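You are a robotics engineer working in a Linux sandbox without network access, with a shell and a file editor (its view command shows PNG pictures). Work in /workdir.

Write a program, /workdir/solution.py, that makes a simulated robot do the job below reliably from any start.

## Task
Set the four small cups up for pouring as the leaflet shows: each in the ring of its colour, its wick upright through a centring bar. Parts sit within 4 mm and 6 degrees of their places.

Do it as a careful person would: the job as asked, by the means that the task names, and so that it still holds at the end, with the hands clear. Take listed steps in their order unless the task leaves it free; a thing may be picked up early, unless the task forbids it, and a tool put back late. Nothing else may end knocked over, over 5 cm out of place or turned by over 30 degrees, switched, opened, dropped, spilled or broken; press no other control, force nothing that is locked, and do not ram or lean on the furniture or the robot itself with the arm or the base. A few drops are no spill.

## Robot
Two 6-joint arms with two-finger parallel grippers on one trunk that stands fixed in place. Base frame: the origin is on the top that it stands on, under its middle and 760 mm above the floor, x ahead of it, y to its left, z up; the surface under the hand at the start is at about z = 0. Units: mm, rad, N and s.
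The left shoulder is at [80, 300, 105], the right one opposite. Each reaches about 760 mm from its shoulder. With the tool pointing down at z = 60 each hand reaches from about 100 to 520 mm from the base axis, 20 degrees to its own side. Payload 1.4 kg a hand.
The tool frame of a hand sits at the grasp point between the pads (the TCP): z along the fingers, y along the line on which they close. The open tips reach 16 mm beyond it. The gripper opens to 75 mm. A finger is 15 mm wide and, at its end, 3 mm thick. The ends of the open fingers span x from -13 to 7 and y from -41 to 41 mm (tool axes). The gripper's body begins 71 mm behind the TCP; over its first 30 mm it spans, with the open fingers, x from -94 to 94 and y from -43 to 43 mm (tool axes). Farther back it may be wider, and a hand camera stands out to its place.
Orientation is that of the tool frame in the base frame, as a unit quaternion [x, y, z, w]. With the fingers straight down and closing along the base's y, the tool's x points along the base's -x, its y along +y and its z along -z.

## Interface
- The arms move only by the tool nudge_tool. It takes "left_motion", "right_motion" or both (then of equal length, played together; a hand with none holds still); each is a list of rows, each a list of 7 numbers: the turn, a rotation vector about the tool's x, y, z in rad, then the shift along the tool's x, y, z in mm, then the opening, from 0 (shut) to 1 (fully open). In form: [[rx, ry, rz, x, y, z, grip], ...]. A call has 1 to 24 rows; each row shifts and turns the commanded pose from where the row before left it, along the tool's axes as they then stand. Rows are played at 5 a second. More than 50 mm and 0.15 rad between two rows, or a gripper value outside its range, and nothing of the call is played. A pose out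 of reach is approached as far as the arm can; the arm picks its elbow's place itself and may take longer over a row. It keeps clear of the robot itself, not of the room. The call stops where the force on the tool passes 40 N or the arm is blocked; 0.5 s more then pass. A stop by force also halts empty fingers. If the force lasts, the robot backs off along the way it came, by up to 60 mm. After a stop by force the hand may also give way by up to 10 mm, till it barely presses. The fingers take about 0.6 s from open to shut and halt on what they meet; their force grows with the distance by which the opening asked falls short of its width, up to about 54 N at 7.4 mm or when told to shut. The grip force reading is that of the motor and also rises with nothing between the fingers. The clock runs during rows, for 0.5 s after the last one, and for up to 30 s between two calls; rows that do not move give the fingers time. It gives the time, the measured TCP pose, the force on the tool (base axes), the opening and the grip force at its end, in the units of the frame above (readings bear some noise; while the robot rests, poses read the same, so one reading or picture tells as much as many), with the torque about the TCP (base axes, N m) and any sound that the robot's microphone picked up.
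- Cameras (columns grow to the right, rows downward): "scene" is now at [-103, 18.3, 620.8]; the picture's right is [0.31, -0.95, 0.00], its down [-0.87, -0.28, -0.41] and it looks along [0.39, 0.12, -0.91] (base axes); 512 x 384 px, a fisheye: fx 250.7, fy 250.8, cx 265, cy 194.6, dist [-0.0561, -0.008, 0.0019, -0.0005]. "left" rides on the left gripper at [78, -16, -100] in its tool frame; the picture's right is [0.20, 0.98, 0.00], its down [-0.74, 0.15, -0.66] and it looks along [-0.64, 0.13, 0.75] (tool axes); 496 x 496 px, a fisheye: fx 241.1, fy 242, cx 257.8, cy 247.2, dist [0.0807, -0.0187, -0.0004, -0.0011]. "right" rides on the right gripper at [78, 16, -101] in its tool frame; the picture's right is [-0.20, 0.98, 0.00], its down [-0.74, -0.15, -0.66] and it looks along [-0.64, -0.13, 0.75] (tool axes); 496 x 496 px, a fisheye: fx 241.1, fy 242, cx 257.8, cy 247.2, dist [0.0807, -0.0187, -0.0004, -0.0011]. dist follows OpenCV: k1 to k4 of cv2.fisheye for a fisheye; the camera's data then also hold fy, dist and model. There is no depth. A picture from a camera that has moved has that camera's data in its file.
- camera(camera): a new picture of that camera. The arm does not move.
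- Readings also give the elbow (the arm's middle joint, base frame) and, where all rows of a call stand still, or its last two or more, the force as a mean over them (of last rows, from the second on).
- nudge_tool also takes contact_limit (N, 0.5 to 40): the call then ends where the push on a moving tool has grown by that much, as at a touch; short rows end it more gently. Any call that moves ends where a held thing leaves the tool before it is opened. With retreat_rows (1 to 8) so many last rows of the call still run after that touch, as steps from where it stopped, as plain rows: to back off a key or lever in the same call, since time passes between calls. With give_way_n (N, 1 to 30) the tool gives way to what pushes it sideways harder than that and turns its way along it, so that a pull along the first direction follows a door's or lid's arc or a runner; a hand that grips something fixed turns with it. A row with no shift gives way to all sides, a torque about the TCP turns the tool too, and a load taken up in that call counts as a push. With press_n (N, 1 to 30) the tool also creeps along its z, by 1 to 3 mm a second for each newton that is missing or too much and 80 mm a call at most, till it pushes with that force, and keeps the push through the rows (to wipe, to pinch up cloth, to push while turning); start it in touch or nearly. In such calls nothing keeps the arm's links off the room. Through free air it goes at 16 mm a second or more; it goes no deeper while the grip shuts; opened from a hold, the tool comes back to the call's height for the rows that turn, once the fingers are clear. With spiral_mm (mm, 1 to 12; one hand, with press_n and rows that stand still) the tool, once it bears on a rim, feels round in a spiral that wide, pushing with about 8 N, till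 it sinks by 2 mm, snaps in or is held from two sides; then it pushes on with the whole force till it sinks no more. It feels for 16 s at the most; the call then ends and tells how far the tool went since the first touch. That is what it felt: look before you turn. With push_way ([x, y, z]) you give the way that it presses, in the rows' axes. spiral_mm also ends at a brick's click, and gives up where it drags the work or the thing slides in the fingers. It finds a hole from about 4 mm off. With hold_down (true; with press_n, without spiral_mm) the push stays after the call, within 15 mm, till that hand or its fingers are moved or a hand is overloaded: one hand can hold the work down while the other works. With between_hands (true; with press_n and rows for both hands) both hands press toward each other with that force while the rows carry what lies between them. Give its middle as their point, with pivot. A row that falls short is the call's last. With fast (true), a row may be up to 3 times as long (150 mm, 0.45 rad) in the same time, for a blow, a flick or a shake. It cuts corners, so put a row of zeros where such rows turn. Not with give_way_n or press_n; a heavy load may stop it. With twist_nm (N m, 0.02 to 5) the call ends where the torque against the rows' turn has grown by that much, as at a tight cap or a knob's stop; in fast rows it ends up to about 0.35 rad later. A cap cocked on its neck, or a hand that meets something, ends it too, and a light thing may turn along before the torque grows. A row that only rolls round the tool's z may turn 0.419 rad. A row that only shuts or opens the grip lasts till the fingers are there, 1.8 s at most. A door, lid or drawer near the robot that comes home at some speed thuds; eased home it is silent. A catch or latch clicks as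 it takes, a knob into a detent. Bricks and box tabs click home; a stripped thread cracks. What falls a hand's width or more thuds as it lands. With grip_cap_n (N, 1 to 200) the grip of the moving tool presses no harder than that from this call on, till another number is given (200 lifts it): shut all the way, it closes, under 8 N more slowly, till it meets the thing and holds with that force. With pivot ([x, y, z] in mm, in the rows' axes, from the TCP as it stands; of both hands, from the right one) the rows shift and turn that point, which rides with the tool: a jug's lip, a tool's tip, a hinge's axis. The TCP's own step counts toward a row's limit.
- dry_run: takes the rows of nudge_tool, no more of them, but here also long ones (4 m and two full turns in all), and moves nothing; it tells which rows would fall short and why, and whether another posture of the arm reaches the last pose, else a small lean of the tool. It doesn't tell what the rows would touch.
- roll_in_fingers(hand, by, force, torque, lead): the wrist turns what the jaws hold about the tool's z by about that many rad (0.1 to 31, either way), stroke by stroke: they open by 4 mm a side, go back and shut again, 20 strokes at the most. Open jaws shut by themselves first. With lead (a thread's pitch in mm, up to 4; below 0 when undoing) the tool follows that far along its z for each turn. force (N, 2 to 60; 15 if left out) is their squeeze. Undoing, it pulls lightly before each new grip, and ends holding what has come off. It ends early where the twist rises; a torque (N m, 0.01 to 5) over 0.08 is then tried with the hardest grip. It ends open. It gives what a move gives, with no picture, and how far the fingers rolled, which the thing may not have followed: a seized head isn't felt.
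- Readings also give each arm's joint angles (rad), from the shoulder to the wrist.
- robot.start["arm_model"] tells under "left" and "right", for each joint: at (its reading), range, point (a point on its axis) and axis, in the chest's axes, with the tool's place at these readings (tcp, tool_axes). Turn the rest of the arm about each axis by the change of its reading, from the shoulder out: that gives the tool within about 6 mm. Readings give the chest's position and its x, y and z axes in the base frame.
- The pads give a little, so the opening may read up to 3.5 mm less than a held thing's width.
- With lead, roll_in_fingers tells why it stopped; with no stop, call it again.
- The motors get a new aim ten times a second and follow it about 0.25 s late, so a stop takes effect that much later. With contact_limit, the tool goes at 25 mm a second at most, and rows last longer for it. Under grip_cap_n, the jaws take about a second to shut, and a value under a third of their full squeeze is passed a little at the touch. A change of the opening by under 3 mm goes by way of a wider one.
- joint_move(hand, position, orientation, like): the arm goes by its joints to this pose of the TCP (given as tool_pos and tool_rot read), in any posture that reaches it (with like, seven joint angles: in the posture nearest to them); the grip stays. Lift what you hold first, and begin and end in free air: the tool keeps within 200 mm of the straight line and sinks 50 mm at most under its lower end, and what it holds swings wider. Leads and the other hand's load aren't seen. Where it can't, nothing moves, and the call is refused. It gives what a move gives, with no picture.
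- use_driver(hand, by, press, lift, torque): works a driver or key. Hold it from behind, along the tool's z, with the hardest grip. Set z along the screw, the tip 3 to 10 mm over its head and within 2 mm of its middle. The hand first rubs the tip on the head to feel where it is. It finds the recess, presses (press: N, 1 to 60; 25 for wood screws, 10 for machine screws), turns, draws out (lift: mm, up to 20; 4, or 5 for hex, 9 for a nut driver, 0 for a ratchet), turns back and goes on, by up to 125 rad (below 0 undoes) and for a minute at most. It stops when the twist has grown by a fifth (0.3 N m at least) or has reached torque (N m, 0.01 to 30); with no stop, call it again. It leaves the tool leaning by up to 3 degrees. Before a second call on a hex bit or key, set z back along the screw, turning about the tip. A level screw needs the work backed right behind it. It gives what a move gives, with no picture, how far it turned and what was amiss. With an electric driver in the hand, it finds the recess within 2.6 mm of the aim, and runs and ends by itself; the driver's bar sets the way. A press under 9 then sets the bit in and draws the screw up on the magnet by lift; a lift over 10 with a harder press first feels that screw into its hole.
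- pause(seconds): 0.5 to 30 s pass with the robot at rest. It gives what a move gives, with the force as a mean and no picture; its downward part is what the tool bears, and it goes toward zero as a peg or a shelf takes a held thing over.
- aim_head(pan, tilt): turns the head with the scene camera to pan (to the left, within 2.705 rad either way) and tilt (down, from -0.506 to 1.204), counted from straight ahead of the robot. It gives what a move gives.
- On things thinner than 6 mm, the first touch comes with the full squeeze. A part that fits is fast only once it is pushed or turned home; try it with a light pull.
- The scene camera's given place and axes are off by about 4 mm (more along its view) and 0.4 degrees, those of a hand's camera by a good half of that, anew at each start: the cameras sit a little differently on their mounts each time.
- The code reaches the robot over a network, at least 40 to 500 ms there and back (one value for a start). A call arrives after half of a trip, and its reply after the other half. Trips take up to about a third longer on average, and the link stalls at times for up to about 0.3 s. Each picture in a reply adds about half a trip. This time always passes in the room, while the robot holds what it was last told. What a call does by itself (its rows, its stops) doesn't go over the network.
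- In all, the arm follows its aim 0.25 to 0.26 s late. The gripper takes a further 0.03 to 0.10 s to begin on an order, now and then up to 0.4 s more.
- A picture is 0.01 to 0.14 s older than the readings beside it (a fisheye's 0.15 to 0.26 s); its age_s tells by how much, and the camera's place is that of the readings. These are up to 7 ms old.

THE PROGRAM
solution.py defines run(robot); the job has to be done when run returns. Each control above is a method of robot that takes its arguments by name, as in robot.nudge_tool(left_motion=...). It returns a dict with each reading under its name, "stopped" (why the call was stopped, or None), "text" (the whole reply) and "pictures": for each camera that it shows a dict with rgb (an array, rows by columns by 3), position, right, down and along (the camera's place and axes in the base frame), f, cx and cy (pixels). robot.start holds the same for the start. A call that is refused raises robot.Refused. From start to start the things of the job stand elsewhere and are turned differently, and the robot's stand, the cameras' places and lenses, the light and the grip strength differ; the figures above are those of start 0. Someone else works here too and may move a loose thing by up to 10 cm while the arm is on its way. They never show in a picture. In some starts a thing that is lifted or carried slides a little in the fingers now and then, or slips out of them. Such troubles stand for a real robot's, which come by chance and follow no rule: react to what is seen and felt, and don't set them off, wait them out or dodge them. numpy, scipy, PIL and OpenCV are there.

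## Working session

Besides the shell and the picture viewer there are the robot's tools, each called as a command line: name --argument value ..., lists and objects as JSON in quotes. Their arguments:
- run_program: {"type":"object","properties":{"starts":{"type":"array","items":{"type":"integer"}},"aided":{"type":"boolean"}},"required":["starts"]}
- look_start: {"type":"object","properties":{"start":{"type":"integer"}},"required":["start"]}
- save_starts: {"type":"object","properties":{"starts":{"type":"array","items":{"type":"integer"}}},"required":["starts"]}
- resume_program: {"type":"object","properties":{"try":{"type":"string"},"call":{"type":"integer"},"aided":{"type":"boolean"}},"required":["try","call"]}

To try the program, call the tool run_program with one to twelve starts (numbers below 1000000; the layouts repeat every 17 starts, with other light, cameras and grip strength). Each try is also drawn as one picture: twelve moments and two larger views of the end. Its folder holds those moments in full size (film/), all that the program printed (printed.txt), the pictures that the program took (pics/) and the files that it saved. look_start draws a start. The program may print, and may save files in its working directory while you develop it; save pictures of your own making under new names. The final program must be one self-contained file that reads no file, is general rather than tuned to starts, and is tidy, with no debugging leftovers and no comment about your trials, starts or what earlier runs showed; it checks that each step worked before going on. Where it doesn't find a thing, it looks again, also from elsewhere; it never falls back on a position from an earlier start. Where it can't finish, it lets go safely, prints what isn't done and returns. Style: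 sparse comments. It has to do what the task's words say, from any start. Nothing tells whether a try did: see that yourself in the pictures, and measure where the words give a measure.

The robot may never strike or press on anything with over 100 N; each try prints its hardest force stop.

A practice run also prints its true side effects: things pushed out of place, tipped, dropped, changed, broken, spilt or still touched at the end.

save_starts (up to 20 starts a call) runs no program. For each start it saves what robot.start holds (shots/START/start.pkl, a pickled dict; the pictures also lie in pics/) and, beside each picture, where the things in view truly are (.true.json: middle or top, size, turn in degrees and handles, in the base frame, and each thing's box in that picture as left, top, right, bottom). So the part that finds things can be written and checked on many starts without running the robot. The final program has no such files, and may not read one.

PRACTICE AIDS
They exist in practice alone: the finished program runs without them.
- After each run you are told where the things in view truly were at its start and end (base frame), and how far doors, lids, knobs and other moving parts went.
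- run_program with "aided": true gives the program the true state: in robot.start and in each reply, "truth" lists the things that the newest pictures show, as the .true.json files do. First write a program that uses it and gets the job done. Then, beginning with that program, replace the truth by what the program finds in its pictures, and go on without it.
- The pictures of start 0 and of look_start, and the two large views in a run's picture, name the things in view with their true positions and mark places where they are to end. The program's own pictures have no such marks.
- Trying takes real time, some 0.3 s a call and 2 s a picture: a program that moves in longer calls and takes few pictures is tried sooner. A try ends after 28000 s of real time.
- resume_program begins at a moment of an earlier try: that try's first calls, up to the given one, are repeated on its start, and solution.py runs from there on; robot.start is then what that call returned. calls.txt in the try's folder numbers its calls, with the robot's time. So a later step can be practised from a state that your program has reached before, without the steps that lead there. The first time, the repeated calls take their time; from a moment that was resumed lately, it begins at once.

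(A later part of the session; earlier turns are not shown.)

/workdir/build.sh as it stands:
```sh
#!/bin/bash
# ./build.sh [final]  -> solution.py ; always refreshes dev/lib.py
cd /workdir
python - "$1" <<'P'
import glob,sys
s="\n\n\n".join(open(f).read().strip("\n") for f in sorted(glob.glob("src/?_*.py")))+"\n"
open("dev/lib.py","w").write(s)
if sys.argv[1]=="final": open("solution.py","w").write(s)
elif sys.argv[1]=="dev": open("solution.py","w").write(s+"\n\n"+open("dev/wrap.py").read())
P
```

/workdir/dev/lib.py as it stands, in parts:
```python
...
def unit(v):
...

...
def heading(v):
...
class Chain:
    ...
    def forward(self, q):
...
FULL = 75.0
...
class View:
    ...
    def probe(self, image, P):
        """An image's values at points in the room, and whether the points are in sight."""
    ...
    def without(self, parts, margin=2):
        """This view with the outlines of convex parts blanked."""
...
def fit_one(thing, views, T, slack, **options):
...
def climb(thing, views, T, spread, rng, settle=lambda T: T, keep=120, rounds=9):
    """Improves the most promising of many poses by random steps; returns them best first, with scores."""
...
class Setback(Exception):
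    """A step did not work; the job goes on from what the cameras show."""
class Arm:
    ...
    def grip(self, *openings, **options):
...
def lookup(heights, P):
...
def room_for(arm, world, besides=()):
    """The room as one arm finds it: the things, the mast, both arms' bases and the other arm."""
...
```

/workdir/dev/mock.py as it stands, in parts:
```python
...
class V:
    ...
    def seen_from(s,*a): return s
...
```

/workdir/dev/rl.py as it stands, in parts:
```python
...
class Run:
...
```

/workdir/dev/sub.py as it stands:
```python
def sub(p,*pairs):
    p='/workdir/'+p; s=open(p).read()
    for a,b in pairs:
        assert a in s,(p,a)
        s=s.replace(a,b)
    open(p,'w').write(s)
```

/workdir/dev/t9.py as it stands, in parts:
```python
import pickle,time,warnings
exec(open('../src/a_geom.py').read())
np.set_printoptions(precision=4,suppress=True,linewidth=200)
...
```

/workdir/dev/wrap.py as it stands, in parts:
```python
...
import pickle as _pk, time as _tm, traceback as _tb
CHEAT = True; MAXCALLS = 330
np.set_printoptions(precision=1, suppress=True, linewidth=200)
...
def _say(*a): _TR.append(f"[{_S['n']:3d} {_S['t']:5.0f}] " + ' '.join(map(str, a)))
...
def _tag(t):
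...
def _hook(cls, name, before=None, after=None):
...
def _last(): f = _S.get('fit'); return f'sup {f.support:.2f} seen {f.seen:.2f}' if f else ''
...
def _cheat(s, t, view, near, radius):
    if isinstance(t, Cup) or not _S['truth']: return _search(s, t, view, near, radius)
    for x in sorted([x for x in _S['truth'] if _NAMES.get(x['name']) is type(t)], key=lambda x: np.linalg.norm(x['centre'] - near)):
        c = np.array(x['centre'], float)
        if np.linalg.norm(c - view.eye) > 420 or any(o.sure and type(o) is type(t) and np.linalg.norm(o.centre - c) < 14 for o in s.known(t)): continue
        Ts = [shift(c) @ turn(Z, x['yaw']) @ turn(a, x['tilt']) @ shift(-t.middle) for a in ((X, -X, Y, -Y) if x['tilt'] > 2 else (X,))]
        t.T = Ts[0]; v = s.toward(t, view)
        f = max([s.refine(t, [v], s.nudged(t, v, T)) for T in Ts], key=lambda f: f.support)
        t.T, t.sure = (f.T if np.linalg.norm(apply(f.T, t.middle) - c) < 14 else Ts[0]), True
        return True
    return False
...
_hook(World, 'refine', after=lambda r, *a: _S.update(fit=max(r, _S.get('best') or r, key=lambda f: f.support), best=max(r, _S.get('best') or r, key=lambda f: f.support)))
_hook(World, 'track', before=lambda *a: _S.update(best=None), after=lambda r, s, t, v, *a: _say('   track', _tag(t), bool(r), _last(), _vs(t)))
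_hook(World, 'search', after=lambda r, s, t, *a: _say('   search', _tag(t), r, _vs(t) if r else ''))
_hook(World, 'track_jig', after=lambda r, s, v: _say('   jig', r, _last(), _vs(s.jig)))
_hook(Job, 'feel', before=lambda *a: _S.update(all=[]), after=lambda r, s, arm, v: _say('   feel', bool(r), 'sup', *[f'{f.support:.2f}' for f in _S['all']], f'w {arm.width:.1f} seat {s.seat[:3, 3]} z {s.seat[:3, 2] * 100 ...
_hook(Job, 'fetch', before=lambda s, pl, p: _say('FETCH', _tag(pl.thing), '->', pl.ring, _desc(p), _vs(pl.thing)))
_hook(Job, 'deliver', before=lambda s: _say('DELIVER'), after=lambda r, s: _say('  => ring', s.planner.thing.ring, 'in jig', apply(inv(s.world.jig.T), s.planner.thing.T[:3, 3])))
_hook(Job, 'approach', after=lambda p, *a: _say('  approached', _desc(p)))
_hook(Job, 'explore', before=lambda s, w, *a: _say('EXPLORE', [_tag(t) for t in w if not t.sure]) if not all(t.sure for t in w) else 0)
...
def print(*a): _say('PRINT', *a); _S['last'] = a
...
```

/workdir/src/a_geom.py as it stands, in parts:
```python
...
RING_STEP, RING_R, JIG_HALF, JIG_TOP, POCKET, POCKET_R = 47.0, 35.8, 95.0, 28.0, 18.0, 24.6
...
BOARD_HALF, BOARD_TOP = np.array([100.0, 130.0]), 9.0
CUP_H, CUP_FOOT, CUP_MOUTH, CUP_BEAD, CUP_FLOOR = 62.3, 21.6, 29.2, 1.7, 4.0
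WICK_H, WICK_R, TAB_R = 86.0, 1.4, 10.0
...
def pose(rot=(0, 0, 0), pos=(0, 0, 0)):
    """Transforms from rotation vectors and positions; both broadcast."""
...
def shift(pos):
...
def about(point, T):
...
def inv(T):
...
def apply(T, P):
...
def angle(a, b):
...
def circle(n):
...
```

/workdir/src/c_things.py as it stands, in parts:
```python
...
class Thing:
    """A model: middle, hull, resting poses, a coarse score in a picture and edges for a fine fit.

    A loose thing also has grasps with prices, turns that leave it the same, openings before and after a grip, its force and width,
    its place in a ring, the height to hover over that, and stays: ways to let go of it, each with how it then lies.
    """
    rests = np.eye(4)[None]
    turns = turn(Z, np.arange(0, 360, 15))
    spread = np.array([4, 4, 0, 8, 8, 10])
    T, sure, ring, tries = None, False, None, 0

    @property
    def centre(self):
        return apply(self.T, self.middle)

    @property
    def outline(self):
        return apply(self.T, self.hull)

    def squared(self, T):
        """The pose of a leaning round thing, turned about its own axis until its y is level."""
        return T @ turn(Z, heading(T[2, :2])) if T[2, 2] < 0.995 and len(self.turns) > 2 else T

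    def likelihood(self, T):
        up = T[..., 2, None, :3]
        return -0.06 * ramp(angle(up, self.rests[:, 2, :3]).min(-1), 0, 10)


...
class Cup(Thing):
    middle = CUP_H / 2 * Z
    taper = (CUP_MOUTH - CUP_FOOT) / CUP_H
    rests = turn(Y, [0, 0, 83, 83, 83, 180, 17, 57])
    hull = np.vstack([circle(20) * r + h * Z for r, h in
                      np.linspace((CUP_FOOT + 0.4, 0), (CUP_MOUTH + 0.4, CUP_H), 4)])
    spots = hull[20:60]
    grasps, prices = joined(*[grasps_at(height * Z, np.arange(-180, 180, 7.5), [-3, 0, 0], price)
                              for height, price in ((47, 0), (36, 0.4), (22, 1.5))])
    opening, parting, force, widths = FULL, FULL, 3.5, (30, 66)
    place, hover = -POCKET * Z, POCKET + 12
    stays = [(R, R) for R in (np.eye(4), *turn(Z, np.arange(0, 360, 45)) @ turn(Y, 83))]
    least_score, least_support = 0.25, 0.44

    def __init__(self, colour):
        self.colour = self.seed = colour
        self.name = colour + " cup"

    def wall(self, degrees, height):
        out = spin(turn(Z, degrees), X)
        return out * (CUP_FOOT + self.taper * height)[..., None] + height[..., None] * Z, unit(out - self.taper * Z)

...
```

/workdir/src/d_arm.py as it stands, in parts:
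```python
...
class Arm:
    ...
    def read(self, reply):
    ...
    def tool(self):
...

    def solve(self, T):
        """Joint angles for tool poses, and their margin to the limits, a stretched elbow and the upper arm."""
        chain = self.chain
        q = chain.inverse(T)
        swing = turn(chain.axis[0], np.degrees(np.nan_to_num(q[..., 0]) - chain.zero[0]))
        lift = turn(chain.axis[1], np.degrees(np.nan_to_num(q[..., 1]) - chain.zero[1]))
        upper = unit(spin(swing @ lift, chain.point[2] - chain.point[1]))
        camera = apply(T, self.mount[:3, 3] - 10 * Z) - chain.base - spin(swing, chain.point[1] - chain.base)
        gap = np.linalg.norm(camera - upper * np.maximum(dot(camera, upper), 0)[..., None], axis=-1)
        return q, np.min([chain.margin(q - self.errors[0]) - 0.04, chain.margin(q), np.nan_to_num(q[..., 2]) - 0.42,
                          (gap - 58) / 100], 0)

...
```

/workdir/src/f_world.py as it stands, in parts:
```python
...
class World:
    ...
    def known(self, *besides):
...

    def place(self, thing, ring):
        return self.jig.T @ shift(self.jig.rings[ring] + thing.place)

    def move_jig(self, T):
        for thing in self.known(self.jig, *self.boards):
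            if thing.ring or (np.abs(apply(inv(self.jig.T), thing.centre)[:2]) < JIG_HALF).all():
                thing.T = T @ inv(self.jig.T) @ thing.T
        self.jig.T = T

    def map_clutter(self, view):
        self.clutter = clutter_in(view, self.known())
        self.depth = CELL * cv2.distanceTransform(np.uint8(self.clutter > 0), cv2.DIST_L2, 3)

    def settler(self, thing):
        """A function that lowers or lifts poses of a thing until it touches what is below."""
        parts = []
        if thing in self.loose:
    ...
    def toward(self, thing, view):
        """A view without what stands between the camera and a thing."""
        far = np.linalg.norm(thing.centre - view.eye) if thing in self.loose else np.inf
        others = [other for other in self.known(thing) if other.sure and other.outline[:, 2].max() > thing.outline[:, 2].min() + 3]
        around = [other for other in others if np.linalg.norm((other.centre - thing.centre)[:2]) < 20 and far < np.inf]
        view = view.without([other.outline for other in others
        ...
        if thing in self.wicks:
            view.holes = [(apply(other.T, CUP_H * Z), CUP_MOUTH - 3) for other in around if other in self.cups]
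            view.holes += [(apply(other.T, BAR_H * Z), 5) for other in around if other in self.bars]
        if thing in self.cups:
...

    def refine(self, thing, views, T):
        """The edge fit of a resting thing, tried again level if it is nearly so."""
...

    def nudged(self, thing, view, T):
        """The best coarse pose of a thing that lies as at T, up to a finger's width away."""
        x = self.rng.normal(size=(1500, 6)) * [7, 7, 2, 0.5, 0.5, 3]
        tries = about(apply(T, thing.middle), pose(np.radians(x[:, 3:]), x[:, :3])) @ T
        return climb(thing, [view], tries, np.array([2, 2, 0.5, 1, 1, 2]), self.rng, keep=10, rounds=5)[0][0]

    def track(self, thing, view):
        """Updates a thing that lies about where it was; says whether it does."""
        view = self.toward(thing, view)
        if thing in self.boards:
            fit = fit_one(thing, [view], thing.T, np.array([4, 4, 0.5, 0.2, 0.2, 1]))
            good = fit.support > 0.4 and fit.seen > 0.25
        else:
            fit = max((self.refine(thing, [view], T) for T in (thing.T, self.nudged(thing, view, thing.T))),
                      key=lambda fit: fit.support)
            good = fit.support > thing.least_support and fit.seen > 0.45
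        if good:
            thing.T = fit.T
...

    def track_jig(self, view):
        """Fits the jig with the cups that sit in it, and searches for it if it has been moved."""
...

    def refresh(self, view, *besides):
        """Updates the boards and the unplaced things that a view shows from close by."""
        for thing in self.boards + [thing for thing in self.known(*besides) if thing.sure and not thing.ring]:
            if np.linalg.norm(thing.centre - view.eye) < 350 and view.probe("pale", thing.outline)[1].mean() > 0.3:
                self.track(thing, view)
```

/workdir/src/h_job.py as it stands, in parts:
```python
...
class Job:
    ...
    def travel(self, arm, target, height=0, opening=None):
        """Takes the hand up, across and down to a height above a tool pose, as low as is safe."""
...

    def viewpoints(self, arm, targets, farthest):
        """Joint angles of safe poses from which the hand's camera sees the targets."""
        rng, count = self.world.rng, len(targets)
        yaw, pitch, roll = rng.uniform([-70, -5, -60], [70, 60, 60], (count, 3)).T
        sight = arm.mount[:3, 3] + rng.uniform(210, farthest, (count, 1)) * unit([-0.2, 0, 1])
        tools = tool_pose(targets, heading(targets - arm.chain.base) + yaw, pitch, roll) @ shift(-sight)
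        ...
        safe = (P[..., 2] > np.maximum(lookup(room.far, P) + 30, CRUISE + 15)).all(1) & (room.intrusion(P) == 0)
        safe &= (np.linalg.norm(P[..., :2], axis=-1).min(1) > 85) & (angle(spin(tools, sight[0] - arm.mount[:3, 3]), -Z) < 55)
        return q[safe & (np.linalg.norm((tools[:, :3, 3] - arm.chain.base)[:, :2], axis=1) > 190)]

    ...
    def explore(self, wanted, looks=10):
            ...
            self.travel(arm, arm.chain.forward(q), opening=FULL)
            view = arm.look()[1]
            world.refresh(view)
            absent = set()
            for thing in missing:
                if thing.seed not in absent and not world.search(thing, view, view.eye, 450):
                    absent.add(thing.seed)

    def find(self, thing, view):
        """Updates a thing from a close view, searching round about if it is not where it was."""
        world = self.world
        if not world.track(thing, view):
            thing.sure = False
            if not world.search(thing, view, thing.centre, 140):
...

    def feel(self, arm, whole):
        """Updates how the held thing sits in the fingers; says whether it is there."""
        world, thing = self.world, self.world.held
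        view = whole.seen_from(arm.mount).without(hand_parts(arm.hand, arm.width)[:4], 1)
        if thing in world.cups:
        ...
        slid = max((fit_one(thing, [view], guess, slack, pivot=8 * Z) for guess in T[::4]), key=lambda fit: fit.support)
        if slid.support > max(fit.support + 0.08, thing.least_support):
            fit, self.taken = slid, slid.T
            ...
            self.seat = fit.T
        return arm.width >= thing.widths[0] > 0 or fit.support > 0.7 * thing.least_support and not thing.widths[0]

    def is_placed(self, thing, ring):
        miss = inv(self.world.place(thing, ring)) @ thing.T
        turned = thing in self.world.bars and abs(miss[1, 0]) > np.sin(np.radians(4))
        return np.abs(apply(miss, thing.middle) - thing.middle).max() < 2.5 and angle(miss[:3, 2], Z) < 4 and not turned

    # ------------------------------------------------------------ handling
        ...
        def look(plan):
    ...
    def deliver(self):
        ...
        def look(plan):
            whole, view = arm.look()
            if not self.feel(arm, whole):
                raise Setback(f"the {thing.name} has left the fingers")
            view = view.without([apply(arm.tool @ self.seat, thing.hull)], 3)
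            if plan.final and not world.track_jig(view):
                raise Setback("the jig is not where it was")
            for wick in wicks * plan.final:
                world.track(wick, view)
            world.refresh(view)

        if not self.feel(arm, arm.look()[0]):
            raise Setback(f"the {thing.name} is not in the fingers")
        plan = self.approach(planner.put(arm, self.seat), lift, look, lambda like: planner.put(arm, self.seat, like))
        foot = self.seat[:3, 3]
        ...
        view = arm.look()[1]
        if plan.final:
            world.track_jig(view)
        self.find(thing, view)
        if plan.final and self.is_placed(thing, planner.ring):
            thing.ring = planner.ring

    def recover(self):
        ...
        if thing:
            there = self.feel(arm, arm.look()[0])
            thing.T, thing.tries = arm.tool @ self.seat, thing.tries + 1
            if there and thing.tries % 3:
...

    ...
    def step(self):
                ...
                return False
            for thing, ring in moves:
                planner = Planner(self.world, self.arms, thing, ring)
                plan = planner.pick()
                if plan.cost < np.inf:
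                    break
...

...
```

View /workdir/dev/m.png

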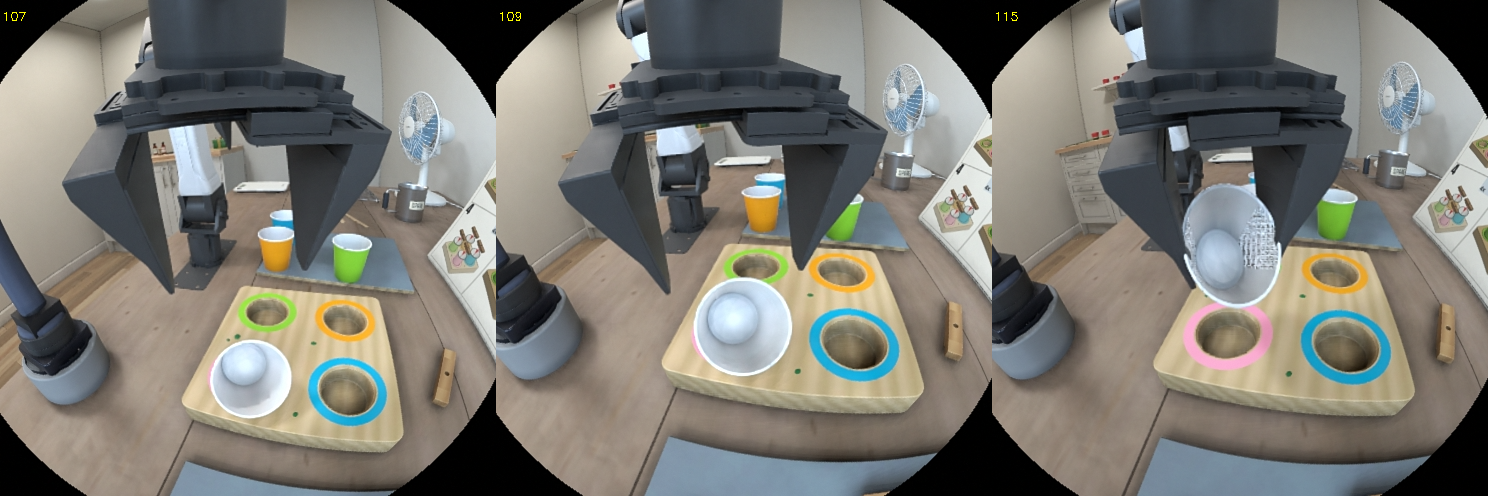

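```bash
cd /workdir/dev && cat > x4.py <<'E'
from rl import *
for d in sorted(glob.glob('/workdir/runs/01[12]*')):
    r=Run(os.path.basename(d)); o=[]
    for i,(name,k,rep) in enumerate(r.calls):
        if name=='nudge_tool' and k.get('grip_cap_n',99)<8:
            h='left' if 'left_motion' in k else 'right'
            o.append(f"{h[0]}{k['grip_cap_n']} {rep[h+'_width']:.0f}/{r.calls[min(i+1,len(r.calls)-1)][2].get(h+'_width',0):.0f} f{rep[h+'_gripper_force']:.1f}")
    print(d[-11:],' | '.join(o[:14]))
E
python x4.py
```

```text
/011_start0 l4 50/50 f3.1 | l4 48/48 f3.2 | r4 44/42 f13.4 | l4 46/46 f5.6 | r4 46/46 f5.1 | l4 48/48 f3.6 | l4 48/47 f3.7 | l4 47/47 f4.2 | r4 47/47 f3.7 | r4 46/46 f4.6 | l4 48/52 f3.6 | r4 46/46 f3.6 | l4 44/43 f4.6 | l4 48/48 f3.7
/011_start1 l4 46/46 f4.7 | r4 47/47 f2.9 | l4 48/48 f2.8 | l4 48/48 f4.2 | r4 47/47 f3.6 | l4 47/47 f3.8 | r4 46/46 f4.3 | l4 47/47 f4.0 | r4 46/46 f4.9 | r4 48/48 f3.3 | r4 47/47 f4.2 | l4 47/47 f2.8 | l4 44/44 f7.8 | l4 46/46 f4.6
011_start12 l4 48/48 f3.4 | l4 47/47 f4.1 | l4 49/49 f2.7 | l4 47/47 f3.8 | l4 46/46 f5.3 | l4 47/47 f4.1 | l4 47/47 f4.6
/011_start4 l4 46/46 f5.2 | r4 46/46 f4.8 | r4 48/48 f3.4 | r4 47/47 f3.9
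/011_start5 l4 47/47 f4.4 | l4 48/48 f2.8 | l4 45/45 f5.3 | l4 48/48 f4.0 | l4 46/46 f5.3 | l4 49/49 f3.4 | l4 50/50 f3.1 | l4 46/46 f4.7 | l4 48/48 f2.4 | r4 45/45 f5.7 | l4 47/47 f3.6
/011_start8 l4 48/48 f3.1 | r4 46/46 f4.5 | l4 47/47 f3.6 | l4 48/48 f2.5 | l4 47/47 f3.7 | l4 48/48 f3.9 | l4 47/47 f4.1 | l4 47/47 f4.5 | r4 48/48 f2.5 | l4 46/46 f5.0 | l4 48/48 f4.1 | l4 49/50 f3.3 | l4 47/47 f4.1 | l4 47/47 f5.9
/012_start1 l3.5 46/46 f4.4 | l3.5 45/46 f4.9 | l3.5 47/47 f3.1 | l3.5 48/48 f2.6
012_start12 l3.5 46/46 f4.1 | l3.5 47/47 f3.6 | l3.5 47/47 f3.6 | l3.5 47/47 f4.1
/012_start5 l3.5 48/48 f2.9 | l3.5 48/47 f2.3 | l3.5 46/46 f2.5 | l3.5 49/49 f2.1 | l3.5 47/47 f3.3 | l3.5 50/50 f2.3 | l3.5 46/46 f5.6
/012_start8 l3.5 47/47 f3.6 | l3.5 46/46 f4.5 | l3.5 50/50 f2.8 | l3.5 48/49 f2.9
```

```bash
cd /workdir && cat runs/010_start1/printed.txt | cut -c1-200 | head -60; diff <(sed -n '/def fetch/,/def deliver/p' runs/009_start1/solution.py) <(sed -n '/def fetch/,/def deliver/p' runs/011_start1/solution.py); grep -n "opening, parting" runs/009_start1/solution.py runs/008_start1/solution.py | cut -c1-150
```

```text
200 52 52.1/1.0 52.1/0.9 52.1/1.1 | 52.6/2.4 52.0/0.9 75.1/0.1
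200 50 50.4/1.6 50.4/1.7 50.4/2.1 | 50.4/2.1 50.4/1.4 75.1/0.1
200 48 48.2/2.7 48.2/2.7 48.2/2.2 | 48.2/2.1 48.2/2.3 75.3/0.0
3 46 50.5/2.6 46.3/3.9 46.3/3.7 | 46.3/4.1 46.3/4.2 75.0/0.1
4 44 48.8/4.8 48.0/2.9 48.0/3.2 | 47.7/2.0 47.7/2.5 74.8/0.2
5 44 49.6/2.3 46.1/4.3 46.1/4.2 | 46.1/4.2 46.1/3.8 74.9/0.1
6 44 50.6/9.0 45.2/5.4 45.2/5.1 | 45.2/4.6 45.2/5.4 74.9/0.1
200 46 46.9/3.1 46.9/3.8 46.9/3.5 | 46.9/3.8 46.9/3.5 74.8/0.0
21c21
<         arm.grip(*[thing.closed(plan.tool)] * 4, grip_cap_n=thing.force)
---
>         arm.grip(*[0] * 7, grip_cap_n=thing.force)
runs/009_start1/solution.py:492:    opening, parting, force, widths = FULL, FULL, 3, (30, 66)
runs/009_start1/solution.py:554:    opening, parting, force, widths = 24, 20, 12, (0, 8)
runs/009_start1/solution.py:593:    opening, parting, force, widths = 32, 25, 15, (6, 20)
runs/008_start1/solution.py:488:    opening, parting, force, widths = FULL, FULL, 12, (40, 66)
runs/008_start1/solution.py:543:    opening, parting, force, widths = 24, 20, 12, (0, 8)
runs/008_start1/solution.py:582:    opening, parting, force, widths = 32, 25, 15, (6, 20)
```

```bash
cd /workdir && tail -32 runs/010_start1/solution.py | cut -c1-200; grep -h "grip 4[0-9]\|STOPPED" runs/009_start{1,5,8}/trace.txt | cut -c1-130 | head -30
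```

```text
import numpy as np
def run(robot):
    def go(rows, **k):
        r = robot.nudge_tool(left_motion=rows, **k)
        return f"{r['left_width']}/{r['left_gripper_force']}" + ('!' + r['stopped'][11:16] if r['stopped'] else '') + (' HEARD' if 'heard' in r['text'] else '')
    def still(w, n): return [[0] * 6 + [w / 75]] * n
    for cap, w in ((200, 52), (200, 50), (200, 48), (3, 46), (4, 44), (5, 44), (6, 44), (200, 46)):
        out = [go(still(w, 2), grip_cap_n=cap), go(still(w, 5)), go(still(w, 5)), '|', go([[0, 0, 0, 0, 0, -8, w / 75]] * 4 + still(w, 2))]
        robot.camera(camera='left')
        out += [go([[0, 0, 0, 0, 0, 8, w / 75]] * 4 + still(w, 2)), go(still(75, 3))]
        robot.camera(camera='left')
        print(cap, w, *out)
[ 59   143] !! STOPPED stopped in row 4 (left hand): the held thing left the tool; the commanded pose is now the measured one
[ 69   161] !! STOPPED stopped in row 4 (left hand): the held thing left the tool; the commanded pose is now the measured one
[ 78   177] !! STOPPED stopped in row 4 (left hand): the held thing left the tool; the commanded pose is now the measured one
[ 86   194] !! STOPPED stopped in row 4 (left hand): the held thing left the tool; the commanded pose is now the measured one
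[ 94   209] !! STOPPED stopped in row 4 (left hand): the held thing left the tool; the commanded pose is now the measured one
[102   224] !! STOPPED stopped in row 4 (left hand): the held thing left the tool; the commanded pose is now the measured one
[112   243] !! STOPPED stopped in row 4 (left hand): the held thing left the tool; the commanded pose is now the measured one
[123   261] !! STOPPED stopped in row 4 (left hand): the held thing left the tool; the commanded pose is now the measured one
[145   295] !! STOPPED stopped in row 1 (left hand): the held thing left the tool; the commanded pose is now the measured one
[171   331] !! STOPPED stopped in row 4 (left hand): the held thing left the tool; the commanded pose is now the measured one
[179   346] !! STOPPED stopped in row 4 (left hand): the held thing left the tool; the commanded pose is now the measured one
[188   362] !! STOPPED stopped in row 4 (left hand): the held thing left the tool; the commanded pose is now the measured one
[196   378] !! STOPPED stopped in row 4 (left hand): the held thing left the tool; the commanded pose is now the measured one
[ 59   149] !! STOPPED stopped in row 4 (left hand): the held thing left the tool; the commanded pose is now the measured one
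[ 67   166] !! STOPPED stopped in row 4 (left hand): the held thing left the tool; the commanded pose is now the measured one
[ 76   181] !! STOPPED stopped in row 4 (left hand): the held thing left the tool; the commanded pose is now the measured one
[ 87   201] !! STOPPED stopped in row 4 (left hand): the held thing left the tool; the commanded pose is now the measured one
[ 95   216] !! STOPPED stopped in row 4 (left hand): the held thing left the tool; the commanded pose is now the measured one
[105   234] !! STOPPED stopped in row 4 (left hand): the held thing left the tool; the commanded pose is now the measured one
[117   254] !! STOPPED stopped in row 4 (left hand): the held thing left the tool; the commanded pose is now the measured one
[128   274] !! STOPPED stopped in row 4 (left hand): the held thing left the tool; the commanded pose is now the measured one
[139   294] !! STOPPED stopped in row 4 (left hand): the held thing left the tool; the commanded pose is now the measured one
[148   313] !! STOPPED stopped in row 4 (left hand): the held thing left the tool; the commanded pose is now the measured one
[160   334] !! STOPPED stopped in row 4 (left hand): the held thing left the tool; the commanded pose is now the measured one
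[168   349] !! STOPPED stopped in row 4 (left hand): the held thing left the tool; the commanded pose is now the measured one
[178   366] !! STOPPED stopped in row 3 (left hand): the held thing left the tool; the commanded pose is now the measured one
[179   367] !! STOPPED stopped in row 2 (left hand): the held thing left the tool; the commanded pose is now the measured one
[ 55   153] !! STOPPED stopped in row 4 (left hand): the held thing left the tool; the commanded pose is now the measured one
[ 65   170] !! STOPPED stopped in row 1 (left hand): the held thing left the tool; the commanded pose is now the measured one
[ 78   196] !! STOPPED stopped in row 4 (left hand): the held thing left the tool; the commanded pose is now the measured one
```

```bash
cd /workdir && grep -n -A6 "def closed" runs/009_start1/solution.py | cut -c1-170; grep -h "grip [0-6][0-9]* w\|STOPPED" runs/009_start{1,5,8,12}/trace.txt | sed 's/!! STOPPED.*/STOP/' | awk '{$1="";$2="";print}' | tr '\n' ';' | sed 's/  */ /g' | cut -c1-1500; cd dev; python - <<'E'
from rl import *
r=Run('009_start1')
for i in range(55,60):
    name,k,rep=r.calls[i]; print(i+1,name,{a:(len(b),round(b[-1][-1]*75,1)) if isinstance(b,list) else b for a,b in k.items()},rep.get('time_s'),rep.get('left_width'),rep.get('left_gripper_force'),rep.get('stopped'))
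E
```

```text
438:    def closed(self, tool):
439-        return 0
440-
441-    def likelihood(self, T):
442-        up = T[..., 2, None, :3]
443-        return -0.06 * ramp(angle(up, self.rests[:, 2, :3]).min(-1), 0, 10)
444-
--
501:    def closed(self, tool):
502-        """An opening a little under the cup's width where the fingers meet it, since the cup is soft."""
503-        pad = hand_parts("left", 0)[0]
504-        P = apply(inv(self.T) @ tool, pad[pad[:, 1] == 0])
505-        P = P[(P[:, 2] > 0) & (P[:, 2] < CUP_H + 3)]
506-        return 2 * np.sqrt(((CUP_FOOT + self.taper * P[:, 2]) ** 2 - dot(P[:, :2], P[:, :2])).max()) - 6
507-
 143] STOP; 161] STOP; 177] STOP; 194] STOP; 209] STOP; STOP; STOP; STOP; STOP; STOP; STOP; STOP; STOP; 149] STOP; 166] STOP; 181] STOP; 201] STOP; 216] STOP; STOP; STOP; STOP; STOP; STOP; STOP; STOP; STOP; STOP; 153] STOP; 170] STOP; 196] STOP; 212] STOP; 229] STOP; 230] STOP; 216] STOP; 235] STOP; 236] STOP;
56 nudge_tool {'left_motion': (8, 75.0)} 136.9 75.0 0.0 None
57 nudge_tool {'left_motion': (3, 75.0)} 138.1 75.0 0.1 None
58 nudge_tool {'left_motion': (3, 75.0)} 139.3 75.0 0.3 None
59 nudge_tool {'left_motion': (4, 52.0), 'grip_cap_n': 3} 142.6 52.5 0.0 stopped in row 4 (left hand): the held thing left the tool; the commanded pose is now the measured one
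60 nudge_tool {'left_motion': (7, 52.0)} 145.2 54.6 0.0 None
```

```bash
cd /workdir
cat > dev/e1.py <<'E'
from sub import sub
sub('src/a_geom.py',("62.3, 21.6, 29.2, 1.7, 4.0","62.0, 21.0, 29.4, 1.2, 4.0"))
sub('src/c_things.py',
("""    A loose thing also has grasps with prices, turns that leave it the same, openings before and after a grip, its force and width,
    its place in a ring, the height to hover over that, and stays: ways to let go of it, each with how it then lies.
""","""    A loose thing also has grasps with prices, turns that leave it the same, openings before and after a grip,
    the grip's force, its place in a ring, the height to hover over that, the number and slant of the views that
    show it there, and stays: ways to let go of it, each with how it then lies.
"""),
("""    T, sure, ring, tries = None, False, None, 0
""","""    sides, slant = 1, 42
    T, sure, ring, tries = None, False, None, 0
"""),
("""    def likelihood(self, T):
""","""    def closed(self, tool):
        return 0

    def likelihood(self, T):
"""),
("""    opening, parting, force, widths = FULL, FULL, 3.5, (30, 66)
""","""    opening, parting, force = FULL, FULL, 4
"""),
("""    def wall(self, degrees, height):
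""","""    def closed(self, tool):
        \"\"\"The cup is soft, so the fingers are never told to close much further than it takes to hold it.\"\"\"
        return 2 * (CUP_FOOT + self.taper * apply(inv(self.T), tool[:3, 3])[2]) - 10.5

    def wall(self, degrees, height):
"""),
("""    opening, parting, force, widths = 24, 20, 12, (0, 8)
""","""    opening, parting, force = 24, 20, 12
    sides, slant = 2, 62
"""),
("""    opening, parting, force, widths = 32, 25, 15, (6, 20)
""","""    opening, parting, force = 32, 25, 15
"""))
sub('src/d_arm.py',
("""    def solve(self, T):
""","""    @property
    def holds(self):
        return self.width > self.opening + 0.7

    def solve(self, T):
"""))
sub('src/f_world.py',
("""    def place(self, thing, ring):
        return self.jig.T @ shift(self.jig.rings[ring] + thing.place)

    def move_jig(self, T):
        for thing in self.known(self.jig, *self.boards):
            if thing.ring or (np.abs(apply(inv(self.jig.T), thing.centre)[:2]) < JIG_HALF).all():
""","""    def place(self, thing, ring):
        return self.jig.T @ shift(self.jig.rings[ring] + thing.place)

    def off_place(self, thing, ring):
        return np.linalg.norm(thing.centre - apply(self.place(thing, ring), thing.middle))

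    def on_jig(self, thing):
        return (np.abs(apply(inv(self.jig.T), thing.centre)[:2]) < JIG_HALF).all()

    def in_cup(self, thing):
        return thing in self.wicks and any(cup.ring and self.off_place(thing, cup.ring) < CUP_MOUTH for cup in self.cups)

    def move_jig(self, T):
        for thing in self.known(self.jig, *self.boards):
            if self.on_jig(thing):
"""),
("""            view.holes = [(apply(other.T, CUP_H * Z), CUP_MOUTH - 3) for other in around if other in self.cups]
""","""            view = view.without([apply(other.T, P) for other in around if other in self.cups for P in Cup.bead], 1)
            view.holes = [(apply(other.T, CUP_H * Z), CUP_MOUTH - 1) for other in around if other in self.cups]
"""),
("""    def nudged(self, thing, view, T):
""","""    def nudged(self, thing, views, T):
"""),
("""        tries = about(apply(T, thing.middle), pose(np.radians(x[:, 3:]), x[:, :3])) @ T
        return climb(thing, [view], tries,""","""        x[::3, 3:5] *= 30 if self.on_jig(thing) else 1
        tries = about(T[:3, 3], pose(np.radians(x[:, 3:]), x[:, :3])) @ T
        return climb(thing, views, tries,"""),
("""    def track(self, thing, view):
        \"\"\"Updates a thing that lies about where it was; says whether it does.\"\"\"
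        view = self.toward(thing, view)
        if thing in self.boards:
            fit = fit_one(thing, [view], thing.T,""","""    def track(self, thing, *views, leeway=0.0):
        \"\"\"Updates a thing that lies about where it was; says whether it does.\"\"\"
        views = [self.toward(thing, view) for view in views]
        if thing in self.boards:
            fit = fit_one(thing, views, thing.T,"""),
("""            fit = max((self.refine(thing, [view], T) for T in (thing.T, self.nudged(thing, view, thing.T))),
                      key=lambda fit: fit.support)
            good = fit.support > thing.least_support and fit.seen > 0.45
""","""            fit, other = (self.refine(thing, views, T) for T in (thing.T, self.nudged(thing, views, thing.T)))
            if other.support > fit.support + 0.04:
                fit = other
            good = fit.support > thing.least_support - leeway and fit.seen > 0.45
"""),
("""    def refresh(self, view, *besides):
""","""    def shows(self, view, thing):
        upper = thing.outline[thing.outline[:, 2] >= thing.centre[2]]
        return np.linalg.norm(thing.centre - view.eye) < 350 and self.toward(thing, view).probe("pale", upper)[1].mean() > 0.5

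    def judge(self, thing, ring, views):
        \"\"\"Whether views show a thing in its place in a ring, and a bar with the wick through it.\"\"\"
        if self.off_place(thing, ring) > 3:
            thing.T = self.place(thing, ring)
        views = [view for view in views if self.shows(view, thing)][-thing.sides - 1:]
        if len(views) < thing.sides:
            return False
        thing.sure = self.track(thing, *views, leeway=0.07)
        miss = inv(self.place(thing, ring)) @ thing.T
        turned = thing in self.bars and abs(miss[1, 0]) > np.sin(np.radians(4.5))
        placed = thing.sure and self.off_place(thing, ring) < (5 if thing in self.cups else 3.2) and angle(miss[:3, 2], Z) < 4.5
        thing.ring = ring if placed and not turned else None
        for wick in self.wicks:
            if thing.ring and thing in self.bars and wick.ring == ring:
                T = shift((thing.centre - wick.centre) * [1, 1, 0]) @ wick.T
                return fit_one(wick, [self.toward(wick, view) for view in views], T, np.ones(6), reaches=(3, 2, 2)).support > 0.35
        return bool(thing.ring)

    def refresh(self, view, *besides):
"""),
("""if thing.sure and not thing.ring]:
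""","""if thing.sure and not self.on_jig(thing)]:
"""))
sub('src/c_things.py',
("""    spots = hull[20:60]
""","""    spots = hull[20:60]
    bead = np.stack([np.roll(circle(24), k, 0) * r + h * Z for k in (0, 1) for r in (CUP_MOUTH - 1, CUP_MOUTH + 1)
                     for h in (CUP_H - 2, CUP_H)], 1)
"""))
E
python -c "import sys; sys.path.insert(0,'dev'); exec(open('dev/e1.py').read())"; ./build.sh dev 2>&1 | tail -3
```

```text
(no output)
```

```bash
cd /workdir && cat > dev/e1.py <<'E'
from sub import sub
sub('src/f_world.py',
("""        for wick in self.wicks:
            if thing.ring and thing in self.bars and wick.ring == ring:
                T = shift((thing.centre - wick.centre) * [1, 1, 0]) @ wick.T
                return fit_one(wick, [self.toward(wick, view) for view in views], T, np.ones(6), reaches=(3, 2, 2)).support > 0.35
        return bool(thing.ring)
""","""        if not thing.ring or thing not in self.bars:
            return bool(thing.ring)
        wick = min(self.wicks, key=lambda wick: self.off_place(wick, ring))
        T = shift((thing.centre - wick.centre) * [1, 1, 0]) @ wick.T
        stub = fit_one(wick, [self.toward(wick, view) for view in views], T, np.ones(6), reaches=(3, 2, 2))
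        wick.ring = ring if stub.support > 0.35 else None
        return bool(wick.ring)
"""))
sub('src/h_job.py',
("""    def viewpoints(self, arm, targets, farthest):
        \"\"\"Joint angles of safe poses from which the hand's camera sees the targets.\"\"\"
""","""    def viewpoints(self, arm, targets, farthest, past=(55, 0, 16), slant=55):
        \"\"\"Joint angles of safe poses from which the hand's camera sees the targets, past a point of the tool.\"\"\"
"""),
("""rng.uniform(210, farthest, (count, 1)) * unit([-0.2, 0, 1])""","""rng.uniform(210, farthest, (count, 1)) * unit(past - arm.mount[:3, 3])"""),
("""-Z) < 55)""","""-Z) < slant)"""),
("""    def find(self, thing, view):
        \"\"\"Updates a thing from a close view, searching round about if it is not where it was.\"\"\"
        world = self.world
        if not world.track(thing, view):
""","""    def go_round(self, thing, eyes):
        \"\"\"Takes a hand to where its camera sees a thing on the jig freely, and from a new side.\"\"\"
        target, options = thing.centre * [1, 1, 0] + (thing.outline[:, 2].max() - 12) * Z, []
        for arm in self.arms:
            q = self.viewpoints(arm, np.tile(target, (2500, 1)), 300, (45 if thing.slant < 50 else 5, 0, 16), 70)
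            ways = apply(arm.chain.forward(q), arm.mount[:3, 3]) - target
            P = target + unit(ways)[:, None] * np.arange(45, 200, 8)[:, None]
            costs = (np.abs(angle(ways, Z) - thing.slant) / 7 + np.linalg.norm(ways, axis=1) / 100 + 1.2 * (arm is not self.busy)
                     + 3 * (lookup(room_for(arm, self.world).near, P) > P[..., 2]).any(1))
            for age, eye in enumerate(eyes[::-1]):
                costs += 3 * 0.5 ** age * np.cos(np.radians(heading(ways) - heading(eye - target))) ** 2
            options += [(cost, arm, joints) for cost, joints in zip(costs, q)]
        if options:
            _, arm, q = min(options, key=lambda option: option[0])
            self.travel(arm, arm.chain.forward(q), opening=FULL)

    def confirm(self, rings, here=True):
        \"\"\"Looks from side after side until things are seen in their rings; says whether all are.\"\"\"
        world, views, eyes = self.world, [], []
        for _ in range(2 + len(rings) * next(iter(rings)).sides):
            if eyes or not here:
                self.go_round(next(iter(rings)), eyes)
            view, before = self.busy.look()[1], world.jig.T
            eyes.append(view.eye)
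            if world.track_jig(view):
                views = [old.seen_from(world.jig.T @ inv(before) @ old.T) for old in views[-3:]] + [view]
                rings = {thing: ring for thing, ring in rings.items() if not world.judge(thing, ring, views)}
            if not rings:
                return True
        return False

    def find(self, thing, view):
        \"\"\"Updates a thing from a close view, searching round about if it is not where it was.\"\"\"
        world = self.world
        if world.on_jig(thing):
            world.track_jig(view)
        if not world.in_cup(thing) and not world.track(thing, view):
"""),
("""        if slid.support > max(fit.support + 0.08, thing.least_support):""","""        if slid.support > max(fit.support + 0.15, thing.least_support):"""),
("""        \"\"\"Updates how the held thing sits in the fingers; says whether it is there.\"\"\"
        world, thing = self.world, self.world.held
""","""        \"\"\"Updates how the held thing sits in the fingers.\"\"\"
        world, thing = self.world, self.world.held
        if not arm.holds:
            raise Setback(f"the {thing.name} has left the fingers")
"""),
("""        return arm.width >= thing.widths[0] > 0 or fit.support > 0.7 * thing.least_support and not thing.widths[0]

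    def is_placed(self, thing, ring):
        miss = inv(self.world.place(thing, ring)) @ thing.T
        turned = thing in self.world.bars and abs(miss[1, 0]) > np.sin(np.radians(4))
        return np.abs(apply(miss, thing.middle) - thing.middle).max() < 2.5 and angle(miss[:3, 2], Z) < 4 and not turned
""",""),
("""        arm.grip(*[0] * 7, grip_cap_n=thing.force)
        if not thing.widths[0] <= arm.width <= thing.widths[1]:
            arm.grip(thing.opening)
""","""        arm.grip(*[thing.closed(plan.tool)] * 7, grip_cap_n=thing.force)
        if not arm.holds:
            arm.grip(thing.opening)
            thing.sure = False
"""),
("""            if not self.feel(arm, whole):
                raise Setback(f"the {thing.name} has left the fingers")
""","""            self.feel(arm, whole)
"""),
("""            for wick in wicks * plan.final:
                world.track(wick, view)
""",""),
("""        if not self.feel(arm, arm.look()[0]):
            raise Setback(f"the {thing.name} is not in the fingers")
""","""        self.feel(arm, arm.look()[0])
"""),
("""        view = arm.look()[1]
        if plan.final:
            world.track_jig(view)
        self.find(thing, view)
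        if plan.final and self.is_placed(thing, planner.ring):
            thing.ring = planner.ring
""","""        if plan.final:
            self.confirm({thing: planner.ring})
        else:
            self.find(thing, arm.look()[1])
"""),
("""            there = self.feel(arm, arm.look()[0])
            thing.T,""","""            there = arm.holds
            thing.T,"""),
("""            for thing, ring in moves:
                planner =""","""            for thing, ring in moves:
                if ring and self.world.off_place(thing, ring) < 25 and (self.confirm({thing: ring}, False) or not thing.sure):
                    return True
                planner ="""))
sub('dev/wrap.py',
("MAXCALLS = 330","MAXCALLS = 520"),
("after=lambda r, s, t, v, *a: _say('   track'","after=lambda r, s, t, v, *a, **k: _say('   track'"),
("_hook(World, 'track', before=lambda *a: _S","_hook(World, 'track', before=lambda *a, **k: _S"),
("_say('   feel', bool(r), 'sup'","_say('   feel', 'sup'"),
("s.nudged(t, v, T)","s.nudged(t, [v], T)"),
("_hook(Job, 'approach'","""_hook(World, 'judge', after=lambda r, s, t, ring, v: _say('   judge', _tag(t), r, t.ring, len(v), 'in jig', apply(inv(s.place(t, ring)), t.centre) - t.middle, _last()))
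_hook(Job, 'approach'"""))
E
python -c "import sys; sys.path.insert(0,'dev'); exec(open('dev/e1.py').read())"; ./build.sh dev 2>&1 | tail -3; cat dev/mock.py
```

```text
from util import *
from p1 import truth_of
import os
lib.LEAD*=1e-4; lib.GIVE*=0
class Robot:
    class Refused(Exception): pass
    def __init__(s,n):
        s.start=pickle.load(open(f'../shots/{n}/start.pkl','rb')); s.state=dict(s.start); s.K={h:Chain(s.start,h) for h in HANDS}
        s.T={h:s.K[h].forward(np.array(s.start[h+'_joint angles'])[JOINTS]) for h in HANDS}; s.t=0; s.calls=0; s.pics=0; s.w=5
    def nudge_tool(s,left_motion=None,right_motion=None,**k):
        h='left' if left_motion else 'right'; rows=left_motion or right_motion; s.calls+=1; s.t+=len(rows)*.2+.8
        assert len(rows)<=24
        for r in rows:
            assert np.linalg.norm(r[:3])<=.15 and np.linalg.norm(r[3:6])<=50 and 0<=r[6]<=1
            s.T[h]=s.T[h]@pose(r[:3],r[3:6]); q=s.K[h].inverse(s.T[h])
            if s.K[h].margin(q)<-.01: print('   LIMIT',h,q)
        s.state[h+'_joint angles']=np.insert(q,2,0); s.state[h+'_width']=max(r[6]*75,s.w); s.state['stopped']=None
        return dict(s.state)
    def aim_head(s,**k): pass
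    def camera(s,camera): s.pics+=1; return s.start
def truth_all(n):
    L=truth_of(n); f=f'../runs/007_start{n}/log.pkl'; scene=None
    if os.path.exists(f):
        D=pickle.load(open(f,'rb')); seen={(t['name'],tuple(t['centre'])) for t in L}
        for e in D['log']:
            for t in e.get('truth') or []:
                if not any(t['name']==u['name'] and np.linalg.norm(np.subtract(t['centre'],u['centre']))<8 for u in L): L.append(t)
        e=[e for e in D['log'] if e['tag']=='scene'][1]
        scene=View(e['p'],camT(e['p'])).without([P for h in HANDS for P in Arm(type('R',(),dict(start=D['start'])),h).outline(e['qs'][h])])
    return L,scene
def survey(s):
    W=s.world; L,scene=truth_all(N)
    for arm in s.arms: arm.move((arm.rise(arm.tool,np.linspace(10,90,9)),20),(arm.home,42))
    W.jig.T=true_jig(L)
    B=[t for t in L if 'board' in t['name']]
    wk=[t for t in L if 'waxed' in t['name']]
    y=wk[0]['centre'][1]
    B=[shift([*t['centre'][:2],9])@turn(Z,t['yaw']+90) for t in B]
    for c in (y+58,y+565):
        if not any(abs(T[1,3]-c)<100 for T in B): B.append(shift([310,c,9]))
    for T in B: b=Board(); b.T=T; W.boards.append(b)
    if scene is not None:
        World.map0(W,scene)
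        for cup in W.cups: W.search0(cup,scene.without([W.jig.outline]),AHEAD,700)
    cups=[t for t in L if NAMES.get(t['name']) is Cup]; rest=[]
    for t in cups:
        m=[c for c in W.cups if c.sure and np.linalg.norm(c.centre-t['centre'])<25]
        if m: m[0].T=shift(t['centre']-m[0].centre)@m[0].T
        else: rest.append(t)
    for c,t in zip([c for c in W.cups if not c.sure],rest): c.T=shift(t['centre'])@turn(Y,t['tilt'])@shift(-c.middle); c.sure=True
    for k,w in enumerate(W.wicks): w.T=shift([*wk[k]['centre'][:2],9] if k<len(wk) else [220+60*k,y,9]); w.sure=True
    for b,t in zip(W.bars,[t for t in L if 'bar' in t['name'] and 'board' not in t['name']]):
        c=[shift(t['centre'])@turn(Z,t['yaw'])@turn(a,t['tilt'])@shift(-5.5*Z) for a in ((X,) if t['tilt']>80 else (Y,-Y))]
        c=[(abs((W.settler(b)(T)-T)[2,3]),T) for T in c]; b.T=min(c,key=lambda x:x[0])[1]; b.sure=True
    for t in W.loose:
        if t.T is None: print('missing',t.name); t.T=shift([300,y+100,9]); t.sure=True
    if scene is not None: World.map0(W,scene)
    return V()
def calibrate_(s):
    for a in s.arms:
        q=s.viewpoints(a,np.tile(s.world.jig.centre,(2500,1)),400); print(' viewpoints',a.hand,len(q),np.ptp(q,axis=0))
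        for k in range(3): s.travel(a,a.chain.forward(q[k]))
World.search0=World.search; World.map0=World.map_clutter; World.map_clutter=lambda *a:0
Job.survey=survey; Job.calibrate=calibrate_; Job.feel=lambda *a:True
World.track=World.track_jig=World.refresh=lambda *a:True
class V:
    T=np.eye(4)
    def without(s,*a): return s
    def seen_from(s,*a): return s
Arm.look=lambda s:(s.robot.camera(s.hand),V())[1:]*2
r0=Job.recover
def recover(s): raise SystemExit
Job.recover=recover
f0,d0,a0=Job.fetch,Job.deliver,Job.approach
def desc(a,T):
    q,m=a.solve(T); r=T[:3,3]-a.chain.base
    return f'{a.hand[0]} {T[:3,3].round()} r{np.hypot(*r[:2]):.0f} lean{angle(T[:3,2],-Z):.0f} j6 {np.degrees(q[4]):.0f} j7 {np.degrees(q[5]):.0f} m{m:.2f}'
def fetch(s,planner,plan):
    t=planner.thing; s.robot.w={Cup:57,Wick:2,Bar:15}[type(t)]
    print(f' {t.name[:6]:6}->{str(planner.ring)[:2]} tilt{angle(t.T[:3,2],Z):3.0f} c{plan.cost:4.1f}',desc(plan.arm,plan.tool),end=' => '); f0(s,planner,plan)
def approach(s,*a):
    p=a0(s,*a)
    if s.world.held: print('FINAL' if p.final else f'stay tilt{angle(p.outcome[:3,2],Z):.0f}',f'c{p.cost:.1f}',desc(p.arm,p.tool))
    return p
Job.fetch=fetch; Job.approach=approach
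if __name__=='__main__':
    for N in map(int,sys.argv[1:]):
        print('==',N); r=Robot(N); t=time.time(); run(r); print(f'sim {r.t:.0f}s calls {r.calls} pics {r.pics} cpu {time.time()-t:.0f}')
```

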